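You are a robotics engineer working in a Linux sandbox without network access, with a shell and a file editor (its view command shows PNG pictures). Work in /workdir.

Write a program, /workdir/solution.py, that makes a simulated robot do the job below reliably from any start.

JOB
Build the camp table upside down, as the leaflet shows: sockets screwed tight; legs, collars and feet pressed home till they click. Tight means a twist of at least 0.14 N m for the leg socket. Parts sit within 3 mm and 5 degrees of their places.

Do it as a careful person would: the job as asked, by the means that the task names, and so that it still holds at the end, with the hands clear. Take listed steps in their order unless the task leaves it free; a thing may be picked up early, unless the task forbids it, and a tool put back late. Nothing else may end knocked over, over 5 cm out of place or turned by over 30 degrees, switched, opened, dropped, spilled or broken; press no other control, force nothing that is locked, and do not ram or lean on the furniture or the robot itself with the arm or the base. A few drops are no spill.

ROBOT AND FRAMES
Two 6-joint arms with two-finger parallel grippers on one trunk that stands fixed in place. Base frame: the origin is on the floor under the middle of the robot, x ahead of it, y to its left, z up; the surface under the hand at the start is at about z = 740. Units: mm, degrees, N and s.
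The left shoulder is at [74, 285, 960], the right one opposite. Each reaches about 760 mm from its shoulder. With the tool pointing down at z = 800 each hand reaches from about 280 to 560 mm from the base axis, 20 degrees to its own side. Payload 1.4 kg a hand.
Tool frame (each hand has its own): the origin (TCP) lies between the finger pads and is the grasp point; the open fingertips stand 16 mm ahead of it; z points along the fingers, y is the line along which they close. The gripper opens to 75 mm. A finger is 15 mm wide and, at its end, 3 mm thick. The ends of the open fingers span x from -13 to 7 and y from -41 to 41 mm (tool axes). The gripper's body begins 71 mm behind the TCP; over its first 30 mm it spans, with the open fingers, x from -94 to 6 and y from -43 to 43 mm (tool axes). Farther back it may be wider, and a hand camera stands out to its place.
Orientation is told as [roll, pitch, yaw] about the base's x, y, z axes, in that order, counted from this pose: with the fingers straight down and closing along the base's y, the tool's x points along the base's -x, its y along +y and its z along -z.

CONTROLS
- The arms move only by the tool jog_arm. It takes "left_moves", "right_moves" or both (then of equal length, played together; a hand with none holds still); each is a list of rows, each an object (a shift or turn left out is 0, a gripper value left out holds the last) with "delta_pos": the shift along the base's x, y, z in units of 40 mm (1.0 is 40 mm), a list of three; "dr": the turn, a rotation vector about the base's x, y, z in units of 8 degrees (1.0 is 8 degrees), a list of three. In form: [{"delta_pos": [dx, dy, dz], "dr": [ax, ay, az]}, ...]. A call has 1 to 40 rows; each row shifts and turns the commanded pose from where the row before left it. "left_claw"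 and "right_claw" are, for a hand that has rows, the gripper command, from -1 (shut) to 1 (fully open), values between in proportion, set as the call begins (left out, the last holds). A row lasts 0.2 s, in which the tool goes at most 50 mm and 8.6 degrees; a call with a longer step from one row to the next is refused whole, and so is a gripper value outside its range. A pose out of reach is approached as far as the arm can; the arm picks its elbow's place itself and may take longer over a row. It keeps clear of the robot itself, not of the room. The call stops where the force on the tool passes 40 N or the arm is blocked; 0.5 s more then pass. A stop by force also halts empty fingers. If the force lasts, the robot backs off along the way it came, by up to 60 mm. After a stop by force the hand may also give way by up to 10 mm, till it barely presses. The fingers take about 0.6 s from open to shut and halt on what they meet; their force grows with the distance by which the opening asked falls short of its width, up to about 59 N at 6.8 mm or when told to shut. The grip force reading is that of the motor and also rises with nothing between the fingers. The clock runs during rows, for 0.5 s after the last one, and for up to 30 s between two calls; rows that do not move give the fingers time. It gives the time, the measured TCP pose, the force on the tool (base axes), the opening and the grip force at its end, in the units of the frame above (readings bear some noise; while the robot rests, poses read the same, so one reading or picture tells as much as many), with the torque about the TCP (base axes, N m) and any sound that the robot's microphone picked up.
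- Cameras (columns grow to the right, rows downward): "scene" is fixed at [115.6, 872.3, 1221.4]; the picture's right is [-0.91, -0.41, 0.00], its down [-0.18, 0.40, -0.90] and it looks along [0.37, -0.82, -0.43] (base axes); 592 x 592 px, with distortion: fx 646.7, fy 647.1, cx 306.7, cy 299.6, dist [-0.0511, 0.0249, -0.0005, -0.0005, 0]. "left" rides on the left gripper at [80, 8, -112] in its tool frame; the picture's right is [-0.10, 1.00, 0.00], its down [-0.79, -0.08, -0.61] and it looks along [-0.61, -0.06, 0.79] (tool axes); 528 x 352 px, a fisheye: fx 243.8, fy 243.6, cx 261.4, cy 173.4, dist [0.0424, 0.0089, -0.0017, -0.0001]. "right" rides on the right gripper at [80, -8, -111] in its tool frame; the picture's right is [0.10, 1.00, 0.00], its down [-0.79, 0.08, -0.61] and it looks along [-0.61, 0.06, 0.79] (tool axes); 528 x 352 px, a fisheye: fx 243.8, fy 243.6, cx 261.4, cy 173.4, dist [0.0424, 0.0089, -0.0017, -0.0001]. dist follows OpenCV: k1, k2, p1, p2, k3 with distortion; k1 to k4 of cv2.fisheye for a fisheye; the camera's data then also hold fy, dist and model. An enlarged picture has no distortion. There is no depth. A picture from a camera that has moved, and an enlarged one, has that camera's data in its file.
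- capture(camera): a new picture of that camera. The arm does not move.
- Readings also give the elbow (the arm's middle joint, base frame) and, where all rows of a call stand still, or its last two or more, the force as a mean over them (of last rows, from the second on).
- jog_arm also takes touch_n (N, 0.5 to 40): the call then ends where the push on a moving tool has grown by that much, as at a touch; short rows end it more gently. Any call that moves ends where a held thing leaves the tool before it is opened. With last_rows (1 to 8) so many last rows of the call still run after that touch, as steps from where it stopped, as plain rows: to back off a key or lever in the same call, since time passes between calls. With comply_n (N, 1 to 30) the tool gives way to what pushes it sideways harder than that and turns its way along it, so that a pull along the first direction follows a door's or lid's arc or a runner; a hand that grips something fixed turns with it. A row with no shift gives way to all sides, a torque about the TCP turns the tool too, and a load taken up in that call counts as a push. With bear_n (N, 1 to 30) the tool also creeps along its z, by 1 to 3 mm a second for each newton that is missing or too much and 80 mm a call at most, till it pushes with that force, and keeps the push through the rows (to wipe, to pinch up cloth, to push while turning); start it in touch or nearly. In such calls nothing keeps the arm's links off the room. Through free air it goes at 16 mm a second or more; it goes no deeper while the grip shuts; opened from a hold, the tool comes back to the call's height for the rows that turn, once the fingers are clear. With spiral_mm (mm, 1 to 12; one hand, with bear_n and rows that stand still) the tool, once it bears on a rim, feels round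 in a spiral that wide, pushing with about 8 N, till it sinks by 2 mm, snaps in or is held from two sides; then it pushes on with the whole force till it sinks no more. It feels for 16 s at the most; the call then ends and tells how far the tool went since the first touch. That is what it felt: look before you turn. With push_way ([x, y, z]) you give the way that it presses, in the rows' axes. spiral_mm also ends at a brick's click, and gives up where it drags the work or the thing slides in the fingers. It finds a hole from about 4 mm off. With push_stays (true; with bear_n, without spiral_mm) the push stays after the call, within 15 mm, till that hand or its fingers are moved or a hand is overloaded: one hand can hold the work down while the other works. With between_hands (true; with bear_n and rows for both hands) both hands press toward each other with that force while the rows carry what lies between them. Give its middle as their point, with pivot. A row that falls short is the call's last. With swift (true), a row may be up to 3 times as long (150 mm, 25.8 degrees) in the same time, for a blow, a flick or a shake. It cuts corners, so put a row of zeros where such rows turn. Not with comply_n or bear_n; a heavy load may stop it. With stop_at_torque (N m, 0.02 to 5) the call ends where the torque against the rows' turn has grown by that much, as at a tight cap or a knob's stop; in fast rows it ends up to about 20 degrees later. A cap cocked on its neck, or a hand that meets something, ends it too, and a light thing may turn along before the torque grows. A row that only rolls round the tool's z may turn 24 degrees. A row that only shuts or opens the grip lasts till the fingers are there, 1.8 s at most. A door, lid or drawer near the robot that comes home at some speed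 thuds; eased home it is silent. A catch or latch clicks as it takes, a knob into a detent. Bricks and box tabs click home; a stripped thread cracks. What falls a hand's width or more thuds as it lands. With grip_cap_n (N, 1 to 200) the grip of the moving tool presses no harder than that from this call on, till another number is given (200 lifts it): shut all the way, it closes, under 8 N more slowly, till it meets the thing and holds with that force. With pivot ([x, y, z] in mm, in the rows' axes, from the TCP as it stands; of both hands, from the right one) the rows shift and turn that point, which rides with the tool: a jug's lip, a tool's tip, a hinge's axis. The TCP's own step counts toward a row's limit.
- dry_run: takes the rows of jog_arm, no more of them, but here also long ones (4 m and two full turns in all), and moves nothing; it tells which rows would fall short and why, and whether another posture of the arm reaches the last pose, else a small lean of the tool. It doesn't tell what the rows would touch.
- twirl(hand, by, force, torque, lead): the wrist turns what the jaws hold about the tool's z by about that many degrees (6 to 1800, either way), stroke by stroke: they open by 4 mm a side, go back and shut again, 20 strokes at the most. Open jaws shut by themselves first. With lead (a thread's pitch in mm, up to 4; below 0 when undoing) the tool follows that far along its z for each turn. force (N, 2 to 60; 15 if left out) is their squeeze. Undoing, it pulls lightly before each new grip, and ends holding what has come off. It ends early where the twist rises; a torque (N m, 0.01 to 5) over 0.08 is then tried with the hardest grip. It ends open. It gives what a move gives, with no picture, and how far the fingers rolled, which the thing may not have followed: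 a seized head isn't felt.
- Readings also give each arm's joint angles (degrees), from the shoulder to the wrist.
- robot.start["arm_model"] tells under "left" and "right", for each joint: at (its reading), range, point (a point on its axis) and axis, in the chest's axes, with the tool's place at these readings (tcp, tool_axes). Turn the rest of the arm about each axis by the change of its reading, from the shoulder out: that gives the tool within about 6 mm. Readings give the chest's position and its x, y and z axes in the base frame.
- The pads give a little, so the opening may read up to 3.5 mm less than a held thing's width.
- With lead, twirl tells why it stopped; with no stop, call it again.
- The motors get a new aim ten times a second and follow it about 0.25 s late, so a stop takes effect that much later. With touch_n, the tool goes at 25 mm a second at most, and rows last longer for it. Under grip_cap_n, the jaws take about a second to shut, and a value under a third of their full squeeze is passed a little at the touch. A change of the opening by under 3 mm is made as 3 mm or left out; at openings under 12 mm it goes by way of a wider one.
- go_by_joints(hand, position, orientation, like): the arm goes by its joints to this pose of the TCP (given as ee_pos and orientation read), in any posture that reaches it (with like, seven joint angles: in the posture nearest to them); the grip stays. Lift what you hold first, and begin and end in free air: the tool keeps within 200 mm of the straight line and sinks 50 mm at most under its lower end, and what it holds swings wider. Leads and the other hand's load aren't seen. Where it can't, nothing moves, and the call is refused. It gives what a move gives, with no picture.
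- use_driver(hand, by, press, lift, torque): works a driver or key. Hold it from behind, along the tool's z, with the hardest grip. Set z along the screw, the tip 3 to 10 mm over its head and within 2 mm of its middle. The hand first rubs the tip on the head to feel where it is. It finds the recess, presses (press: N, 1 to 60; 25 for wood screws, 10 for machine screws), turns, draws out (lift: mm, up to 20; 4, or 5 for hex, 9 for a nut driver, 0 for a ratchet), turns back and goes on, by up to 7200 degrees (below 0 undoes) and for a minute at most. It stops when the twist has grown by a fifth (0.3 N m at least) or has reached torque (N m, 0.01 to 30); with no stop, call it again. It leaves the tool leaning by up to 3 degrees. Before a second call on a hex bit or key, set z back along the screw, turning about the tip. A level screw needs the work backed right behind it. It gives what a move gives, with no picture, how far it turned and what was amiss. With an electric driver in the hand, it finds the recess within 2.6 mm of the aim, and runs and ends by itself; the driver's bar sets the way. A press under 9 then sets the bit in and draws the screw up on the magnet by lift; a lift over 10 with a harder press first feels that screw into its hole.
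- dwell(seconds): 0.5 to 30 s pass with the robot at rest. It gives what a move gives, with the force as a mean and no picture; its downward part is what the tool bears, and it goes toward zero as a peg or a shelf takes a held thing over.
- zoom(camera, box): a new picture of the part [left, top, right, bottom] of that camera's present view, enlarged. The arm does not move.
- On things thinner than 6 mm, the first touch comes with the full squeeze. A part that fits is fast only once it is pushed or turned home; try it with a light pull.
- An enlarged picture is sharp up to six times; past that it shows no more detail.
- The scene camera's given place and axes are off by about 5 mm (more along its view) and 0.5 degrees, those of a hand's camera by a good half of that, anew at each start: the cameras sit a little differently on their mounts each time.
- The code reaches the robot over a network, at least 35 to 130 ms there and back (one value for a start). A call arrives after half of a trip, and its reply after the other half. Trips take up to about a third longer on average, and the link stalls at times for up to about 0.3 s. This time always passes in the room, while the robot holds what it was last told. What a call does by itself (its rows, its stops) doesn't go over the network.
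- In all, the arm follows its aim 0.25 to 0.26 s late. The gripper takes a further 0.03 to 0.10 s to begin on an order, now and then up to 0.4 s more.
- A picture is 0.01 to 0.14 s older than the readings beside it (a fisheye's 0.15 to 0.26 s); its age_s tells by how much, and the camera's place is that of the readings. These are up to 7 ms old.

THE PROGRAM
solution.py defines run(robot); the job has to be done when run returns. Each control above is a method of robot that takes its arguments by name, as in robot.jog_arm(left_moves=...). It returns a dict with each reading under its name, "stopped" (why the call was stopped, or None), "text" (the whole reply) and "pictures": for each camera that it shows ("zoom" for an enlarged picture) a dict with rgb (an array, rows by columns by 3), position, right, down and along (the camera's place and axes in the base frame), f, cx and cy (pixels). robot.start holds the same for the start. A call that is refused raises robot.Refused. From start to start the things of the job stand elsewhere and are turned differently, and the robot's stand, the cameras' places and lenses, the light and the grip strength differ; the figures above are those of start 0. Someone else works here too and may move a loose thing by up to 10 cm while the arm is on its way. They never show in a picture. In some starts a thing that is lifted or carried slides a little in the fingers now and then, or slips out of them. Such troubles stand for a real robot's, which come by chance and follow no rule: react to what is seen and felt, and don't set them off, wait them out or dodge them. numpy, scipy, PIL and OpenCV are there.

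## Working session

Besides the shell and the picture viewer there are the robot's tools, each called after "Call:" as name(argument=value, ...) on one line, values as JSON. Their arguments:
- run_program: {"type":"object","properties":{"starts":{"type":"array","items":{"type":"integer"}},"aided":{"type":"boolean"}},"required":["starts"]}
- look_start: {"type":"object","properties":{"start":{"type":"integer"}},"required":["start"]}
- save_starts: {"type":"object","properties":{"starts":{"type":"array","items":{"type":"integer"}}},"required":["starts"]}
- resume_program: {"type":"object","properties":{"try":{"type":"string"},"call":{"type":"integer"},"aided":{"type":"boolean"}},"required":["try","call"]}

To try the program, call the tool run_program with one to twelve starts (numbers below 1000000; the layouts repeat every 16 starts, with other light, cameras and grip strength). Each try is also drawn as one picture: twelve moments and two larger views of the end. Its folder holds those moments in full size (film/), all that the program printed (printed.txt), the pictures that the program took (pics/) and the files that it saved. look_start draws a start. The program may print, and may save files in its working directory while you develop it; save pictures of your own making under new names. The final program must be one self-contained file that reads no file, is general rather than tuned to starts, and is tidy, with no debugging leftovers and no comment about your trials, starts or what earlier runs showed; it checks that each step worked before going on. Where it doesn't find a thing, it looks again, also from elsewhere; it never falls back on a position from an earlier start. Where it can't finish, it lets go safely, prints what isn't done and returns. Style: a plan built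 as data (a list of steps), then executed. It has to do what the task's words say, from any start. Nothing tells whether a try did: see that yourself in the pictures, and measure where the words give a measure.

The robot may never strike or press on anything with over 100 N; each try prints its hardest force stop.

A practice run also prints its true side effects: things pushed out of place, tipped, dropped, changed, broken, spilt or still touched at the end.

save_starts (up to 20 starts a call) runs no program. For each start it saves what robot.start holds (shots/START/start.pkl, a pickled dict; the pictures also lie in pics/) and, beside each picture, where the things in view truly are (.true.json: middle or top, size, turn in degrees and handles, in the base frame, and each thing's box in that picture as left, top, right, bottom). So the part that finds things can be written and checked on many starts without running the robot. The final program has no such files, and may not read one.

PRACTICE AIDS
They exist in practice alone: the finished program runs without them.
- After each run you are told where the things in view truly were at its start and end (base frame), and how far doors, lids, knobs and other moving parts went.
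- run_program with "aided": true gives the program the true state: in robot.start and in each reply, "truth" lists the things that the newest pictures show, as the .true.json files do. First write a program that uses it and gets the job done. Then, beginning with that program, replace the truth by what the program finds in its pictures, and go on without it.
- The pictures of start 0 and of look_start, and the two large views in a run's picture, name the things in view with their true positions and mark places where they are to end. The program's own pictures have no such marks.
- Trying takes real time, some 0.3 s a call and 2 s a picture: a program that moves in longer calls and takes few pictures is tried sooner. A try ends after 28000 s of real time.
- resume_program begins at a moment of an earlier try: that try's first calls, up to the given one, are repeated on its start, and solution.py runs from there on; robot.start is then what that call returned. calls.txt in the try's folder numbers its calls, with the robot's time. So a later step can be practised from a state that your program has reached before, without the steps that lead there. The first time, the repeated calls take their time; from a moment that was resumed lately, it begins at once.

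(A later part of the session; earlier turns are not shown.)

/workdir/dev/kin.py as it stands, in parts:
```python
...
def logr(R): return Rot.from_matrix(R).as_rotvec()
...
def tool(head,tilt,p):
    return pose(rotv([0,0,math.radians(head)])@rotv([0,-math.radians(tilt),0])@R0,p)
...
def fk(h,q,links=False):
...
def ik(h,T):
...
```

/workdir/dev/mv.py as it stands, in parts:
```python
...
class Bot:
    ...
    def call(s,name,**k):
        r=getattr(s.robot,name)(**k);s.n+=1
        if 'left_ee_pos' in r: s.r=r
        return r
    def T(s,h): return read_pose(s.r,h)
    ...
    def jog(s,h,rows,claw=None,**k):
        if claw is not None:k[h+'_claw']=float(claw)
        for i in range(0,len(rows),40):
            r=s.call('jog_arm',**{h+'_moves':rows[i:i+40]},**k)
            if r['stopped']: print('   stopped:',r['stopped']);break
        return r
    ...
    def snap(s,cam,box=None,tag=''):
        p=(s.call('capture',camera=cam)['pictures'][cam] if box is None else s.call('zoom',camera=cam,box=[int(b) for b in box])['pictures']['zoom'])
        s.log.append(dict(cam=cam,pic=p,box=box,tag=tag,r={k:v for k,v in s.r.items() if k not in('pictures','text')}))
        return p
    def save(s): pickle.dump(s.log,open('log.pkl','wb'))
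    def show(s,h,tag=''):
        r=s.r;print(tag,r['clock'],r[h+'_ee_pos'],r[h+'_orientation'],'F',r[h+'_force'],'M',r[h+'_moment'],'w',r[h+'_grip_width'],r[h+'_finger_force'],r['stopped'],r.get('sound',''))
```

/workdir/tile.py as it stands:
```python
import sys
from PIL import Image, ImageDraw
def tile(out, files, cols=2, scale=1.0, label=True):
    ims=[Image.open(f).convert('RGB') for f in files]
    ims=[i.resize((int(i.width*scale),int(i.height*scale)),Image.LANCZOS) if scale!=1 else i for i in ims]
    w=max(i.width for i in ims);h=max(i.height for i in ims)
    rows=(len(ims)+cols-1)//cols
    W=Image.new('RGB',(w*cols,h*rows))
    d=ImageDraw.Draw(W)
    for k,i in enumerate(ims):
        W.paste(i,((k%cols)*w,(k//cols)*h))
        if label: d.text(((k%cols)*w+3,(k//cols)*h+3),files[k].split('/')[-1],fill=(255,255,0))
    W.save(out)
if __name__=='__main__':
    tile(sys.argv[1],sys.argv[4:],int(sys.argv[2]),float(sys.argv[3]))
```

View /workdir/pics/t.png

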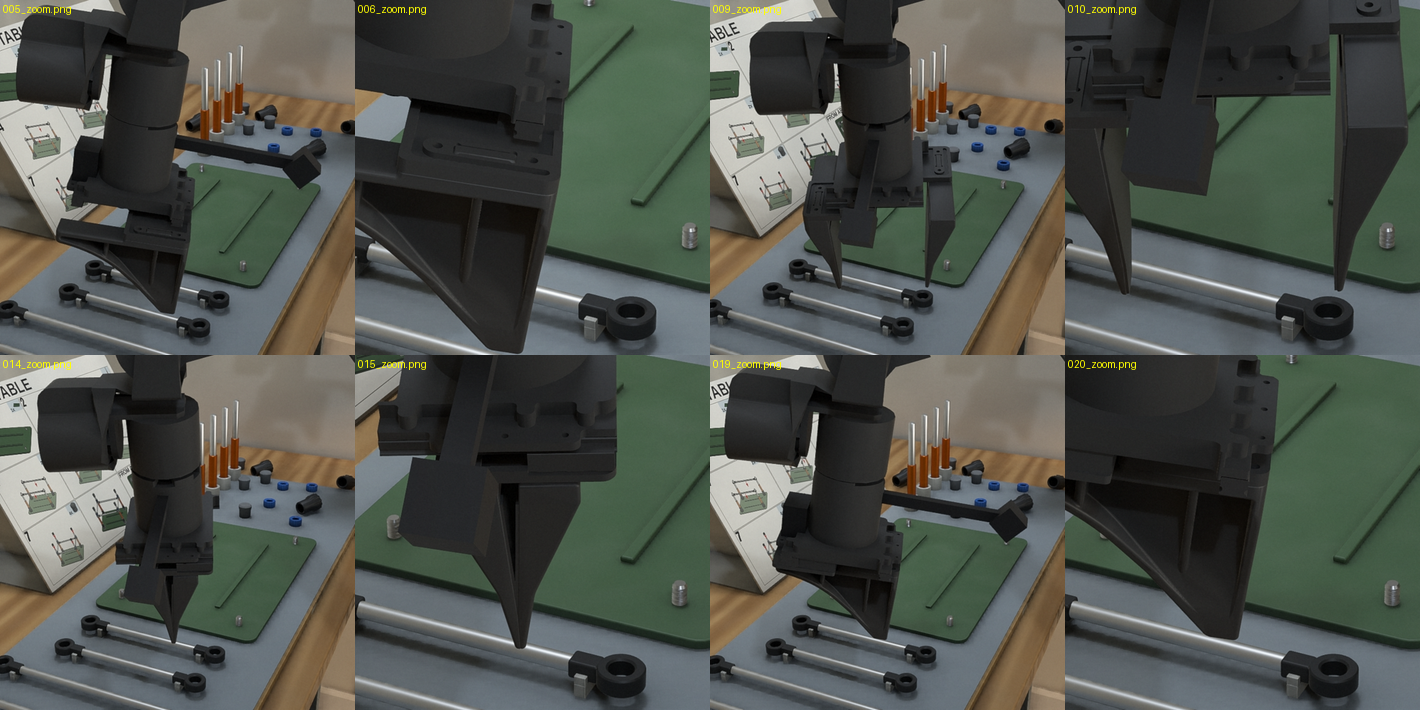

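```bash
cd /workdir; ls runs/006_start0/pics/*.png | sed 's/.*\///' | tr '\n' ' '; python3 tile.py pics/t.png 3 0.85 $(ls runs/006_start0/pics/*zoom.png | sed -n '9p;12,22p'); python3 tile.py pics/t2.png 3 0.7 $(ls runs/006_start0/pics/*left.png | tail -2) $(ls runs/006_start0/pics/*right.png | tail -10)
```

```text
000_left.png 000_right.png 000_scene.png 005_zoom.png 006_zoom.png 009_zoom.png 010_zoom.png 014_zoom.png 015_zoom.png 019_zoom.png 020_zoom.png 024_left.png 025_zoom.png 027_left.png 028_zoom.png 030_left.png 031_zoom.png 034_left.png 035_zoom.png 038_left.png 062_left.png 069_right.png 070_zoom.png 077_right.png 078_zoom.png 084_right.png 085_zoom.png 091_right.png 092_zoom.png 098_right.png 099_zoom.png 105_right.png 106_zoom.png 112_right.png 113_zoom.png 119_right.png 120_zoom.png 125_right.png 126_zoom.png 132_right.png 133_zoom.png 
```

View /workdir/pics/t.png

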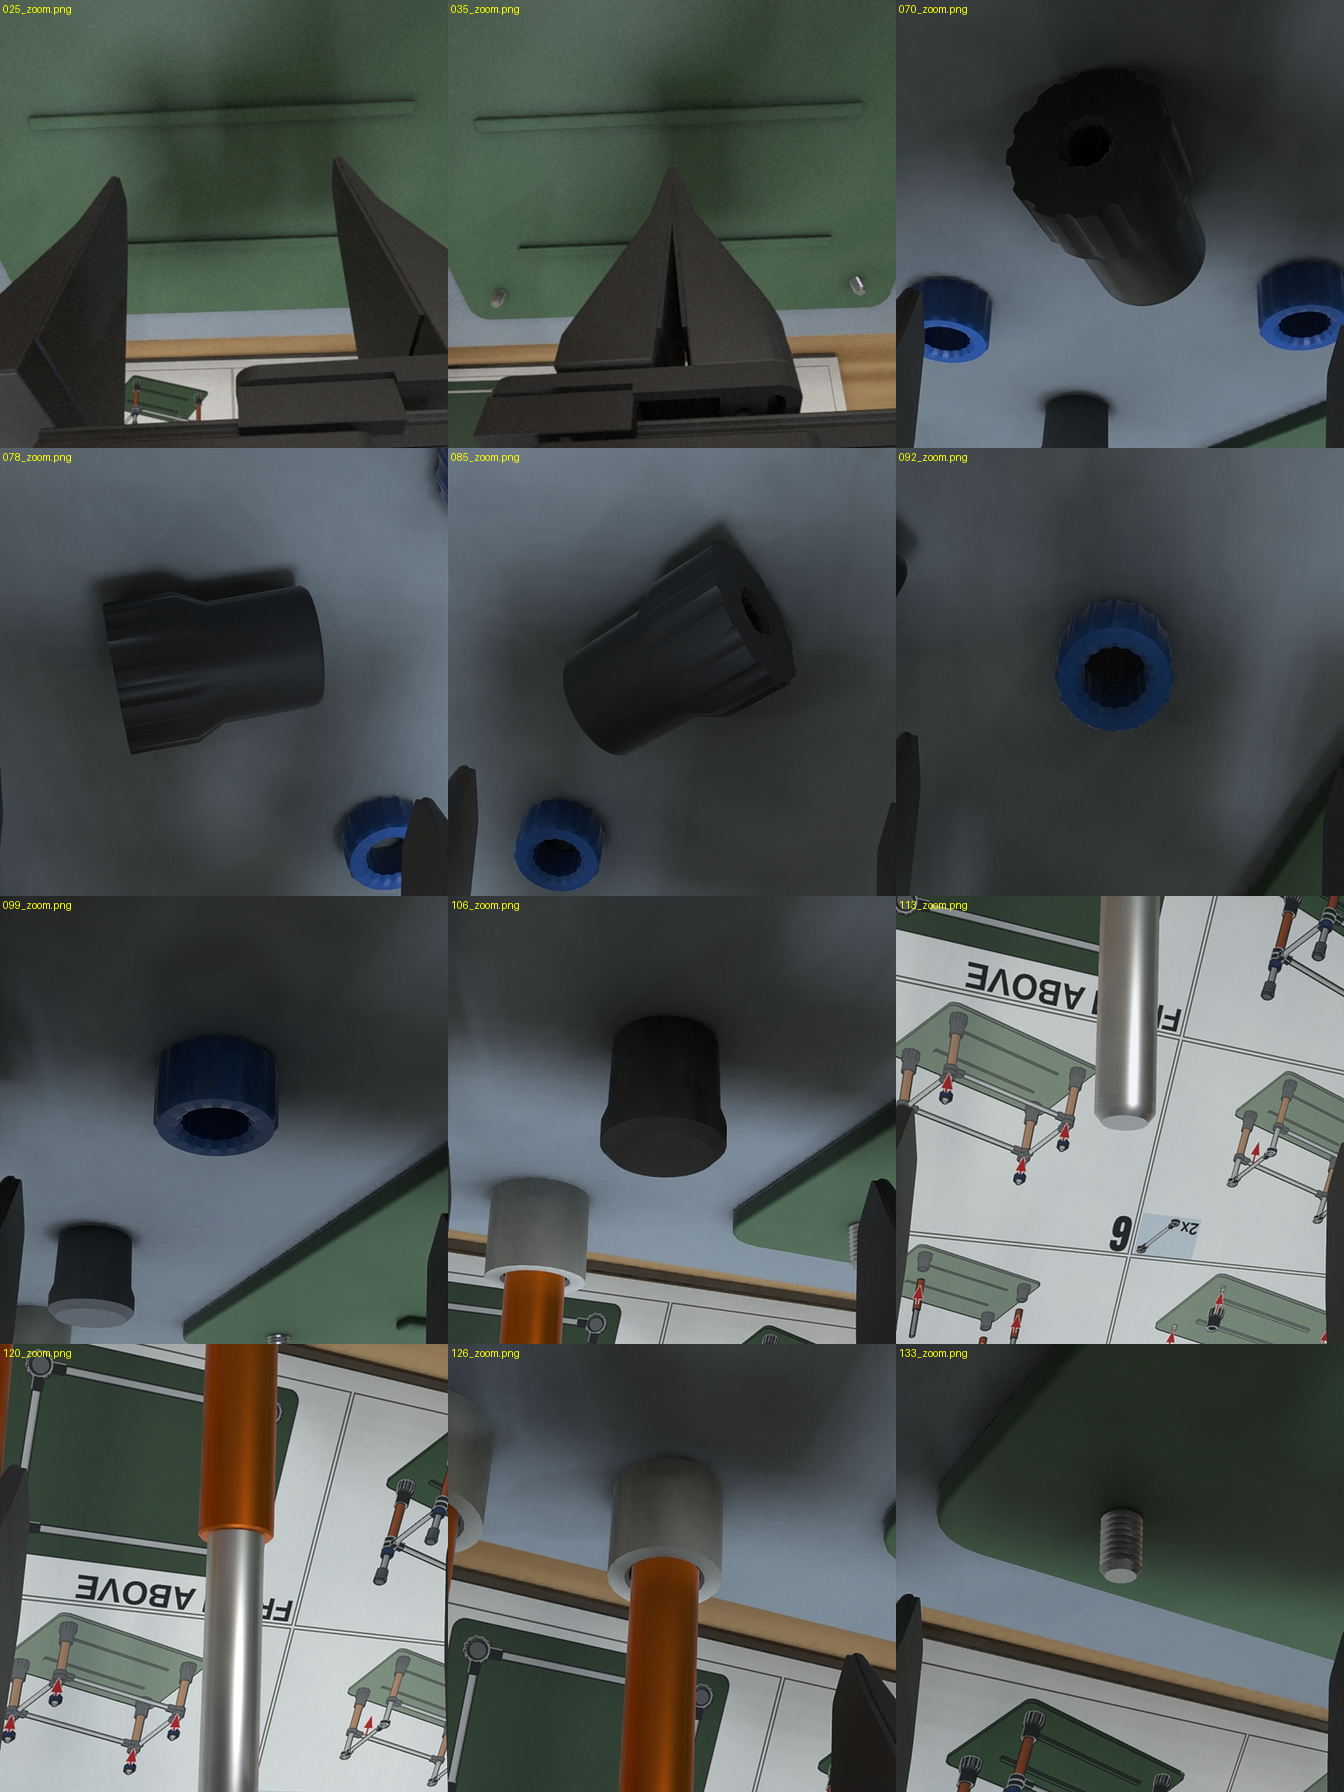

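View /workdir/pics/t2.png

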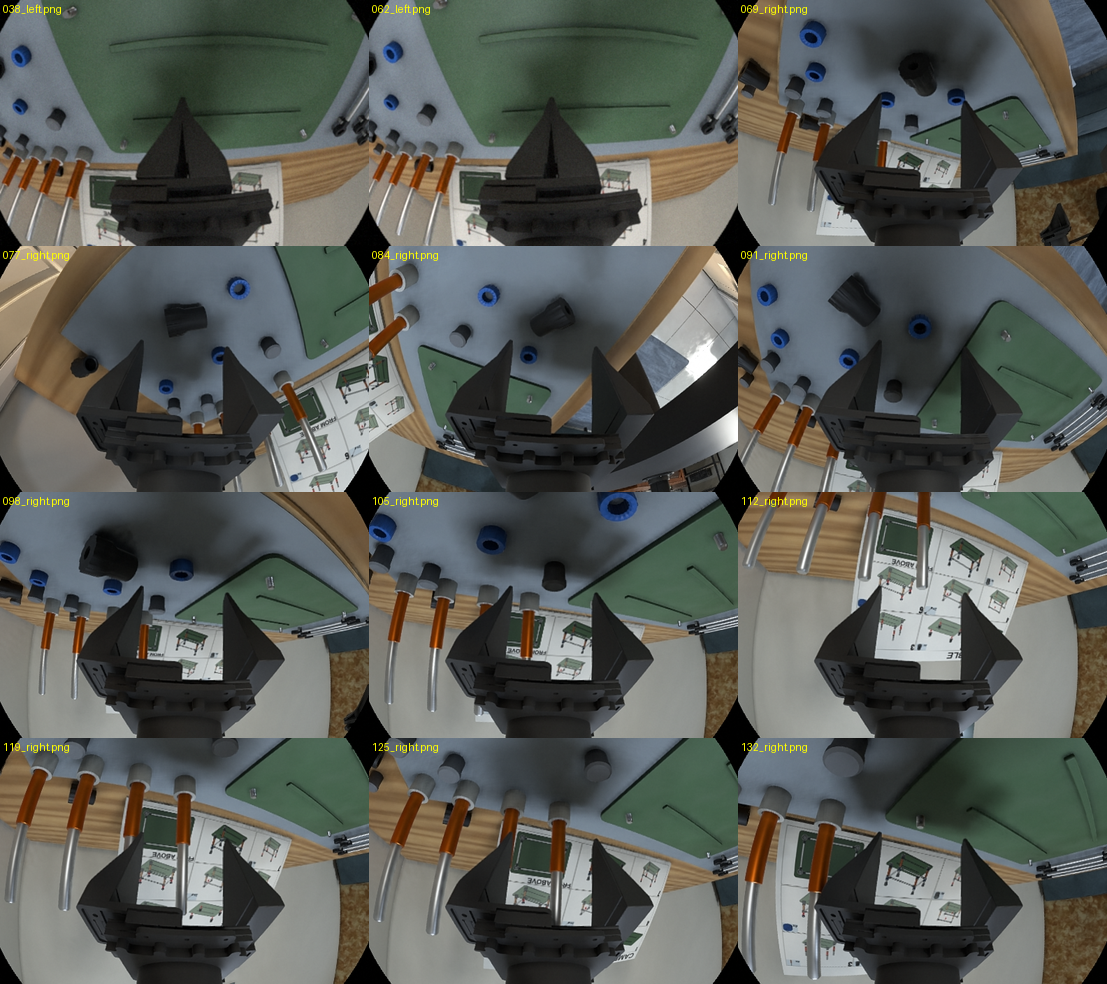

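```bash
cat > /workdir/solution.py <<'E'
import sys
sys.path.insert(0,'/workdir/dev')
from mv import *
from cam import *
np.set_printoptions(precision=1,suppress=True,linewidth=170)
def run(robot):
    sys.stdout=open('out.txt','w',buffering=1)
    b=Bot(robot);h='left';data=[]
    cmd=[b.T(h)]
    def go(B,n=None,**k):
        A=cmd[0];w=logr(B[:3,:3]@A[:3,:3].T);d=B[:3,3]-A[:3,3]
        n=n or max(1,math.ceil(np.linalg.norm(d)/25),math.ceil(np.degrees(np.linalg.norm(w))/6))
        r=b.jog(h,[{'delta_pos':(d/n/40).tolist(),'dr':(np.degrees(w)/n/8).tolist()}]*n+[{}]*2,**k);cmd[0]=B
        dq=ik(h,B)-ik(h,b.T(h));data.append((B,b.T(h),r[h+'_mean force'],r[h+'_moment']))
        print(B[:3,3],np.array(r[h+'_ee_pos']),np.array(r[h+'_orientation']),'dq',dq,'F',np.array(r[h+'_mean force']),r[h+'_moment'])
        return r
    b.snap('scene',[200,260,440,420])
    go(tool(0,10,[400,100,900]),claw=-1)
    for head,tilt in ((-30,0),(-30,40),(40,20)):
        print('---',head,tilt)
        go(tool(head,tilt,[435,80,800]));go(tool(head,tilt,[435,80,782]))
        for z in range(778,690,-6):
            r=go(tool(head,tilt,[435,80,z]))
            if np.linalg.norm(r[h+'_mean force'])>24 or r['stopped']: break
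        r=b.call('dwell',seconds=3);b.show(h,'dwell')
        go(tool(head,tilt,[435,80,800]),n=8)
    print('--- push top edge')
    go(tool(0,10,[435,80,820]));go(tool(0,5,[435,225,820]));go(tool(0,5,[435,225,771.5]))
    b.snap('scene',[200,260,440,420])
    for y in range(215,130,-8): go(tool(0,5,[435,y,771.5]))
    go(tool(0,5,[435,215,800]),n=8);go(tool(0,5,[300,215,950]))
    b.snap('scene',[200,260,440,420])
    pickle.dump(data,open('stiff.pkl','wb'))
    b.save()
E
```

```text
(no output)
```

Call:
run_program(starts=[0])

```text
start 0: the program ran to its end; ended at 105 s after 71 calls; force stops 0; side effects: none; picture: runs/007_start0/film.png
truly, at the start (base frame, mm): long brace middle [435.0, 435.0, 763.0], turned 0.0 degrees; short brace middle [435.0, 319.0, 763.0], turned 0.0 degrees; long brace middle [435.0, 377.0, 763.0], turned 0.0 degrees; short brace middle [435.0, 261.0, 763.0], turned 0.0 degrees; leg socket middle [369.0, -227.0, 765.0], turned 128.0 degrees; table leg middle [550.0, -162.0, 831.0], turned -90.0 degrees; lock collar middle [374.0, -164.0, 757.0], turned 56.0 degrees; rubber foot middle [465.0, -162.0, 762.0], turned -90.0 degrees; leg socket middle [516.0, -404.0, 754.0], turned 124.0 degrees; table leg middle [550.0, -219.0, 831.0], turned -90.0 degrees; lock collar middle [440.0, -224.0, 757.0], turned 167.0 degrees; rubber foot middle [570.0, -423.0, 751.0], turned -133.0 degrees; leg socket middle [628.0, -298.0, 754.0], turned -20.0 degrees; table leg middle [550.0, -276.0, 831.0], turned -90.0 degrees; lock collar middle [443.0, -318.0, 757.0], turned 43.0 degrees; rubber foot middle [512.0, -288.0, 762.0], turned -141.0 degrees
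truly, at the end (base frame, mm): long brace middle [435.0, 435.0, 763.0], turned 0.0 degrees; short brace middle [435.0, 319.0, 763.0], turned 0.0 degrees; long brace middle [435.0, 377.0, 763.0], turned 0.0 degrees; short brace middle [435.0, 261.0, 763.0], turned 0.0 degrees; leg socket middle [369.0, -227.0, 765.0], turned 128.0 degrees; table leg middle [550.0, -162.0, 831.0], turned -90.0 degrees; lock collar middle [376.0, -180.0, 757.0], turned 63.0 degrees; rubber foot middle [466.0, -169.0, 762.0], turned -92.0 degrees; leg socket middle [516.0, -404.0, 754.0], turned 124.0 degrees; table leg middle [550.0, -219.0, 831.0], turned -90.0 degrees; lock collar middle [440.0, -224.0, 757.0], turned 167.0 degrees; rubber foot middle [570.0, -423.0, 751.0], turned -133.0 degrees; leg socket middle [628.0, -298.0, 754.0], turned -20.0 degrees; table leg middle [550.0, -276.0, 831.0], turned -90.0 degrees; lock collar middle [443.0, -318.0, 757.0], turned 43.0 degrees; rubber foot middle [512.0, -288.0, 762.0], turned -141.0 degrees
```

```bash
cd /workdir; cat runs/007_start0/out.txt | cut -c1-170; python3 tile.py pics/t.png 3 0.7 runs/007_start0/pics/*zoom.png
```

```text
[400. 100. 900.] [398.2  97.9 901. ] [-0.1 -9.5  0.2] dq [-0.2 -0.2  0.5 -0.8  0.3 -0.5] F [-2.5  1.2 -0.5] [0.01, 0.02, 0.03]
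--- -30 0
[435.  80. 800.] [437.4  82.6 801.2] [  0.2  -0.3 -29.6] dq [ 0.4  0.2 -0.1  0.2 -0.2 -0. ] F [-4.3  2.9  0. ] [0.06, -0.03, 0.01]
[435.  80. 782.] [436.1  82.8 785.6] [  0.2  -0.2 -29.7] dq [ 0.3  0.7 -0.4 -0.1 -0.2  0. ] F [0.1 0.2 0.7] [0.01, -0.02, -0.01]
[435.  80. 778.] [436.5  82.1 782.1] [  0.2  -0.3 -29.7] dq [ 0.3  0.7 -0.2 -0.1 -0.2 -0. ] F [-0.2  0.4  0.5] [0.03, -0.01, 0.0]
[435.  80. 772.] [435.6  82.  775.5] [  0.2  -0.2 -29.8] dq [ 0.2  0.7 -0.4 -0.  -0.2 -0. ] F [ 0.  -0.   0.8] [0.03, 0.02, 0.03]
[435.  80. 766.] [435.4  81.9 773.5] [  0.2  -0.1 -29.8] dq [ 0.2  1.  -0.1 -0.8 -0.2 -0. ] F [-1.4  1.2  3.9] [0.02, 0.02, -0.01]
[435.  80. 760.] [435.4  82.  773.3] [  0.2  -0.1 -29.8] dq [ 0.2  1.6  0.1 -1.6 -0.2 -0. ] F [-1.2  1.   5.1] [-0.04, -0.04, 0.01]
[435.  80. 754.] [435.8  81.7 773. ] [  0.2  -0.1 -29.8] dq [ 0.2  2.1  0.6 -2.6 -0.2 -0. ] F [-1.1  0.9  7.2] [-0.05, -0.06, -0.01]
[435.  80. 748.] [435.7  81.6 772.7] [  0.2  -0.1 -29.8] dq [ 0.2  2.7  0.8 -3.4 -0.2 -0. ] F [-1.8  1.5  9.5] [-0.02, -0.03, 0.03]
[435.  80. 742.] [435.5  81.6 772.2] [  0.2  -0.1 -29.8] dq [ 0.1  3.4  0.8 -4.1 -0.2 -0.1] F [-0.6  1.3 11. ] [-0.02, -0.09, -0.02]
[435.  80. 736.] [435.5  81.6 771.8] [  0.2  -0.1 -29.8] dq [ 0.1  4.   0.9 -4.8 -0.2 -0.1] F [-2.   1.9 13.4] [-0.06, -0.07, -0.01]
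[435.  80. 730.] [435.7  81.6 771.4] [  0.2   0.1 -29.8] dq [ 0.2  4.4  1.5 -6.  -0.2 -0. ] F [-3.5  2.3 15.1] [-0.07, -0.09, 0.0]
[435.  80. 724.] [436.6  82.5 771.2] [  0.2   0.2 -29.7] dq [ 0.3  4.9  1.9 -7.  -0.2  0. ] F [-3.8  2.9 17.3] [-0.03, -0.04, 0.03]
[435.  80. 718.] [436.   81.5 771.1] [  0.2   0.5 -29.8] dq [ 0.2  5.3  2.5 -8.3 -0.2 -0. ] F [-2.8  1.9 18.9] [0.0, -0.08, -0.01]
[435.  80. 712.] [435.9  81.3 770.6] [  0.2   0.6 -29.8] dq [ 0.1  5.9  2.6 -9.2 -0.2 -0.1] F [-4.1  3.2 21.5] [-0.05, -0.11, -0.01]
[435.  80. 706.] [435.8  81.3 770.3] [  0.2   0.7 -29.8] dq [  0.1   6.6   2.7 -10.   -0.2  -0.1] F [-4.   3.2 23.4] [-0.05, -0.1, 0.02]
[435.  80. 700.] [435.9  81.3 769.9] [  0.2   0.7 -29.8] dq [  0.1   7.3   2.6 -10.6  -0.2  -0.1] F [-3.9  2.8 26. ] [-0.05, -0.13, 0.05]
dwell 26.4 [436.0, 81.3, 769.9] [0.2, 0.7, -29.8] F [-4.1, 2.0, 24.7] M [-0.05, -0.05, 0.0] w 0.0 44.9 None 
[435.  80. 800.] [433.9  81.8 795.6] [  0.2   0.5 -29.9] dq [ 0.1 -0.4 -0.3  0.2 -0.2 -0. ] F [-0.1  0.4 -0.7] [-0.03, -0.03, -0.03]
--- -30 40
[435.  80. 800.] [434.8  80.8 798.5] [  0.1 -39.6 -29.9] dq [ 0.  -0.3  0.2 -0.4 -0.1 -0.1] F [ 1.7 -1.  -1.2] [0.01, 0.02, 0.01]
[435.  80. 782.] [437.3  79.1 785.1] [  0.1 -40.5 -29.9] dq [-0.   0.3  0.2  0.  -0.2 -0.1] F [ 0.  -0.2  1. ] [-0.01, 0.04, 0.02]
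[435.  80. 778.] [436.4  79.2 780.5] [  0.1 -40.3 -29.9] dq [-0.1  0.3  0.2 -0.2 -0.2 -0.1] F [ 0.5 -0.   0.4] [0.04, 0.01, 0.01]
[435.  80. 772.] [437.4  78.3 777.7] [  0.1 -40.6 -29.9] dq [-0.1  0.7  0.3 -0.4 -0.2 -0.2] F [-0.6  0.3  1.9] [-0.01, 0.05, -0.01]
[435.  80. 766.] [439.9  76.9 777.1] [  0.  -41.5 -29.9] dq [-0.1  1.4  0.2 -0.1 -0.1 -0.1] F [-1.   0.6  3.7] [0.01, 0.03, -0.01]
[435.  80. 760.] [444.4  74.3 777.2] [  0.  -42.8 -29.9] dq [-0.1  2.   0.4  0.5 -0.1 -0.1] F [-3.   1.5  7.3] [0.03, 0.01, 0.02]
[435.  80. 754.] [448.1  72.8 776.5] [  0.  -43.9 -29.8] dq [ 0.   2.5  0.4  1.  -0.2 -0.1] F [-2.9  1.   6.9] [0.03, 0.07, 0.02]
[435.  80. 748.] [455.4  68.  776.5] [ -0.1 -46.1 -29.8] dq [-0.   2.5  0.6  3.  -0.1 -0.1] F [-2.8  1.2  8.9] [0.01, 0.05, -0.02]
[435.  80. 742.] [463.   63.8 776.2] [ -0.1 -48.5 -29.8] dq [ 0.   2.4  0.6  5.4 -0.1 -0.1] F [-2.2  1.   7.8] [-0.02, -0.04, 0.02]
[435.  80. 736.] [468.1  59.8 776. ] [ -0.1 -49.7 -29.8] dq [-0.1  2.6  1.2  5.8 -0.2 -0.2] F [-0.3  0.3  7.2] [-0.04, -0.03, 0.0]
[435.  80. 730.] [474.6  56.9 775.4] [ -0.2 -51.3 -29.7] dq [-0.   2.7  1.6  7.  -0.1 -0.1] F [-1.1  0.8  8.3] [-0.01, -0.02, 0.03]
[435.  80. 724.] [478.2  54.4 775.2] [ -0.3 -52.3 -29.7] dq [-0.   3.2  1.9  7.3 -0.  -0.1] F [-0.5  0.3  8.7] [-0.01, -0.03, 0.01]
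[435.  80. 718.] [478.8  50.1 774.7] [ -1.6 -53.2 -29.6] dq [ 0.   3.8  1.7  7.7  1.2 -0.2] F [-2.9  0.6 11.5] [0.0, -0.03, -0.01]
[435.  80. 712.] [478.8  41.3 774.2] [ -2.5 -54.4 -29.9] dq [-0.7  4.1  1.8  8.5  1.8 -0.4] F [-5.2  0.8 13.5] [-0.02, -0.08, 0.0]
[435.  80. 706.] [479.   35.  773.6] [ -4.6 -55.4 -29.6] dq [-0.6  4.6  1.7  9.1  3.7 -0.5] F [-5.7  0.6 14.3] [-0.09, -0.03, -0.05]
[435.  80. 700.] [478.4  30.4 772.8] [ -5.5 -56.3 -29.5] dq [-0.9  5.2  1.3  9.8  4.2 -0.7] F [-7.2  1.7 19.5] [0.41, 0.65, -0.15]
[435.  80. 694.] [478.7  30.3 772.6] [ -5.5 -56.3 -29.4] dq [-0.9  6.4  1.1  8.9  4.1 -0.8] F [-9.7  2.8 23.3] [0.58, 0.91, -0.05]
dwell 54.5 [478.7, 30.3, 772.6] [-5.6, -56.3, -29.4] F [-9.5, 3.6, 23.8] M [0.54, 0.86, -0.11] w 0.0 45.1 None 
[435.  80. 800.] [430.1  79.8 796.2] [ -0.9 -39.5 -29.7] dq [-0.1 -0.1 -0.7  0.4  0.7 -0.3] F [ 0.2 -0.5 -1.7] [-0.03, 0.04, -0.02]
--- 40 20
[435.  80. 800.] [433.9  79.1 801.9] [ -0.2 -20.1  39.7] dq [-0.2  0.5 -0.4  0.2 -0.   0.2] F [-1.   0.9  0.2] [-0.04, 0.05, -0.01]
[435.  80. 782.] [434.3  78.9 785.7] [ -0.1 -20.   39.6] dq [-0.2  0.5  0.  -0.3  0.1  0.3] F [-0.6  0.2  0.3] [0.03, 0.01, -0.02]
[435.  80. 778.] [433.5  78.2 780.9] [ -0.2 -20.   39.7] dq [-0.3  0.6 -0.3 -0.1  0.1  0.1] F [-0.6 -0.1  0.5] [0.06, 0.07, 0.01]
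[435.  80. 772.] [434.5  78.5 776.1] [ -0.3 -20.1  40. ] dq [-0.2  0.6 -0.1 -0.3 -0.  -0.1] F [-0.7  0.5  2.9] [0.02, -0.02, -0.04]
[435.  80. 766.] [434.6  78.7 775.7] [ -0.3 -20.1  40. ] dq [-0.2  1.3  0.2 -1.2 -0.  -0.1] F [-1.3  0.2  5.4] [-0.01, 0.05, 0.0]
[435.  80. 760.] [434.3  78.7 775.4] [ -0.3 -20.1  40. ] dq [-0.2  2.   0.3 -2.1 -0.  -0.1] F [-2.5  1.3  7.7] [-0.02, 0.07, -0.01]
[435.  80. 754.] [434.2  78.5 775. ] [ -0.3 -20.1  39.9] dq [-0.2  2.7  0.5 -2.9 -0.  -0. ] F [-2.7  1.1 10.5] [-0.03, 0.05, 0.0]
[435.  80. 748.] [434.5  78.5 774.6] [ -0.3 -20.1  39.9] dq [-0.2  3.4  0.7 -3.8 -0.  -0. ] F [-3.2  1.6 13.2] [0.0, 0.12, 0.02]
[435.  80. 742.] [434.7  78.7 774.2] [ -0.2 -20.1  39.5] dq [-0.2  4.1  0.9 -4.7  0.   0.4] F [-4.   2.1 15.4] [0.01, 0.1, -0.01]
[435.  80. 736.] [434.8  78.8 773.8] [ -0.1 -20.1  39.4] dq [-0.2  4.8  1.2 -5.7 -0.   0.5] F [-5.4  2.  18.4] [0.03, 0.13, -0.01]
[435.  80. 730.] [435.   78.9 773.5] [ -0.1 -20.1  39.2] dq [-0.1  5.5  1.2 -6.4  0.   0.7] F [-5.7  2.4 20.4] [-0.03, 0.11, 0.06]
[435.  80. 724.] [434.8  78.8 773.3] [  0.  -20.1  38.9] dq [-0.2  6.3  1.3 -7.3  0.   1. ] F [-6.7  2.7 23.7] [-0.03, 0.12, 0.02]
dwell 77.5 [435.0, 78.7, 773.3] [0.0, -20.1, 38.9] F [-5.1, 3.5, 22.6] M [0.02, 0.19, -0.02] w 0.0 45.3 None 
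[435.  80. 800.] [432.6  79.6 795.4] [  0.5 -19.8  39.6] dq [-0.2 -0.5 -0.2  0.2  0.1  0. ] F [-1.1  0.8 -0.8] [0.04, -0.03, 0.0]
--- push top edge
[435.  80. 820.] [434.3  79.1 821. ] [ -0.2 -10.4   0. ] dq [-0.2  0.5 -0.7  0.6 -0.  -0.1] F [-1.4  0.2 -0.1] [0.06, 0.01, 0.02]
[435. 225. 820.] [433.2 225.1 817.7] [ 0.3 -5.1  0.4] dq [-0.1  0.2 -0.9  0.7 -0.4 -0.5] F [ 0.4 -0.4 -0.4] [0.02, -0.01, 0.01]
[435.  225.  771.5] [434.8 224.6 774.9] [ 0.2 -5.5  0.4] dq [-0.2  0.8 -0.5  0.1 -0.3 -0.5] F [ 0.4 -0.2  0.4] [0.01, -0.01, 0.04]
[435.  215.  771.5] [432.8 216.4 773.1] [ 0.2 -5.2  0.1] dq [ 0.   0.8 -1.   0.3 -0.2 -0.1] F [-1.5  0.5  0. ] [0.03, 0.02, 0.02]
[435.  207.  771.5] [435.  207.3 773.8] [ 0.  -5.5  0.1] dq [ 0.   0.7 -0.6  0.4 -0.1 -0.1] F [-2.4  0.5 -0. ] [0.01, -0.06, -0.03]
[435.  199.  771.5] [435.1 201.9 773. ] [ 0.3 -5.5  0.1] dq [ 0.2  0.6 -0.7  0.5 -0.4  0.1] F [-1.   1.6  0.4] [0.0, 0.0, -0.03]
[435.  191.  771.5] [432.8 199.  772.5] [ 1.2 -5.   0.1] dq [ 0.5  0.7 -0.9 -0.  -1.1  0.4] F [-1.9  2.4  0. ] [-0.03, 0.0, 0.0]
[435.  183.  771.5] [433.7 189.5 772.4] [ 1.2 -5.2 -0.1] dq [ 0.3  0.6 -0.8  0.1 -1.2  0.4] F [-1.5  2.1  0.4] [0.02, 0.03, -0.03]
[435.  175.  771.5] [433.9 182.8 772.5] [ 1.4 -5.1  0. ] dq [ 0.4  0.5 -0.7 -0.1 -1.3  0.4] F [-2.7  2.4  0.6] [0.0, 0.01, 0.02]
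[435.  167.  771.5] [434.2 175.6 772.3] [ 1.5 -5.   0. ] dq [ 0.5  0.4 -0.5 -0.3 -1.4  0.5] F [-1.9  2.6  1. ] [-0.01, 0.0, 0.01]
[435.  159.  771.5] [434.1 168.3 772.3] [ 1.7 -5.   0. ] dq [ 0.5  0.4 -0.5 -0.4 -1.6  0.5] F [-2.2  3.   1.2] [-0.04, -0.04, -0.03]
[435.  151.  771.5] [433.  167.5 772.3] [ 2.8 -4.6  0. ] dq [ 1.   0.4 -0.7 -1.  -2.4  1. ] F [-1.5  4.1  1. ] [0.02, 0.03, -0.02]
[435.  143.  771.5] [432.  166.6 772.4] [ 4.3 -4.4 -0.1] dq [ 1.3  0.5 -0.9 -1.6 -3.7  1.3] F [-2.3  5.5  1.6] [0.01, 0.0, -0.02]
[435.  135.  771.5] [428.5 155.7 771.9] [ 4.2 -4.  -0.1] dq [ 0.9  0.6 -1.2 -1.8 -3.5  0.8] F [-2.5  4.   0.7] [0.07, -0.02, 0.02]
[435. 215. 800.] [435.2 214.2 796.9] [ 0.3 -5.3  0.3] dq [-0.2 -0.2 -0.4  0.8 -0.4 -0.5] F [ 2.  -1.  -0.6] [0.04, 0.01, 0.02]
[300. 215. 950.] [301.5 215.2 949.3] [-0.1 -5.2  0.1] dq [ 0.2 -0.1 -0.   0.4  0.   0.1] F [ 1.1  0.3 -0.2] [-0.01, 0.0, -0.01]
```

View /workdir/pics/t.png

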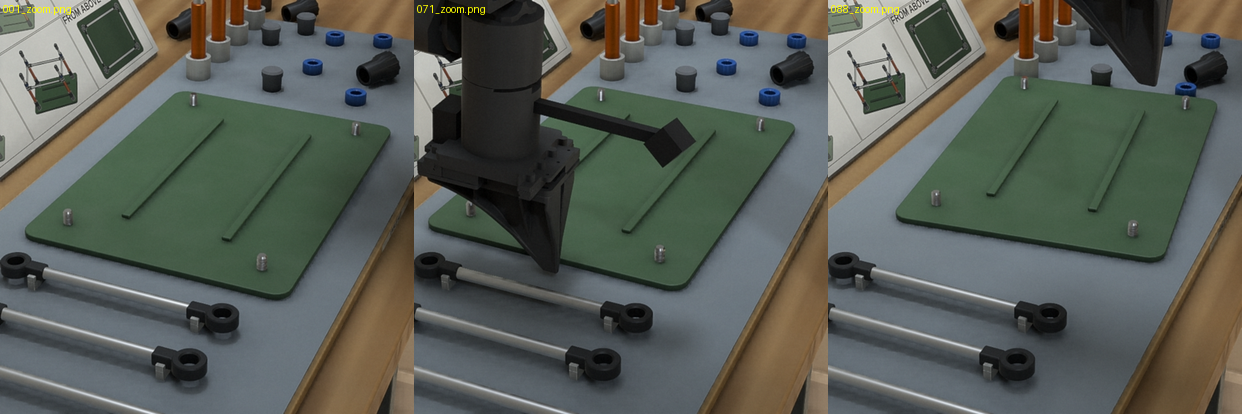

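```bash
cd /workdir/dev; cat > stiff.py <<'E'
import pickle
from kin import *
np.set_printoptions(precision=2,suppress=True,linewidth=170)
def jac(h,q):
    T=fk(h,q);J=np.zeros((6,6))
    for i in range(6):
        U=fk(h,q+np.eye(6)[i]*1e-3);J[:3,i]=(U[:3,3]-T[:3,3])/1000/math.radians(1e-3);J[3:,i]=logr(U[:3,:3]@T[:3,:3].T)/math.radians(1e-3)
    return J
D=pickle.load(open('/workdir/runs/007_start0/stiff.pkl','rb'));X=[];Y=[]
for B,T,F,M in D:
    q=ik('left',T);X.append(np.radians(ik('left',B)-q));Y.append(-jac('left',q).T@np.r_[F,M])
X=np.array(X);Y=np.array(Y)
for i in range(6):
    k=np.polyfit(X[:,i],Y[:,i],1);print(i+1,k,np.std(Y[:,i]-np.polyval(k,X[:,i])),np.degrees(np.abs(X[:,i]).max()))
E
python3 stiff.py
```

```text
1 [76.16 -0.01] 0.17868843923743083 1.3214067454313643
2 [81.78 -0.52] 0.4245265491823006 7.315038936124188
3 [66.9   0.25] 0.5132759461363248 2.7173410005893714
4 [11.13 -0.21] 0.29648153405536354 10.64972296740335
5 [10.33 -0.02] 0.06194012927212079 4.232449446669307
6 [12.28  0.03] 0.04589710799571578 1.3122408590622712
```

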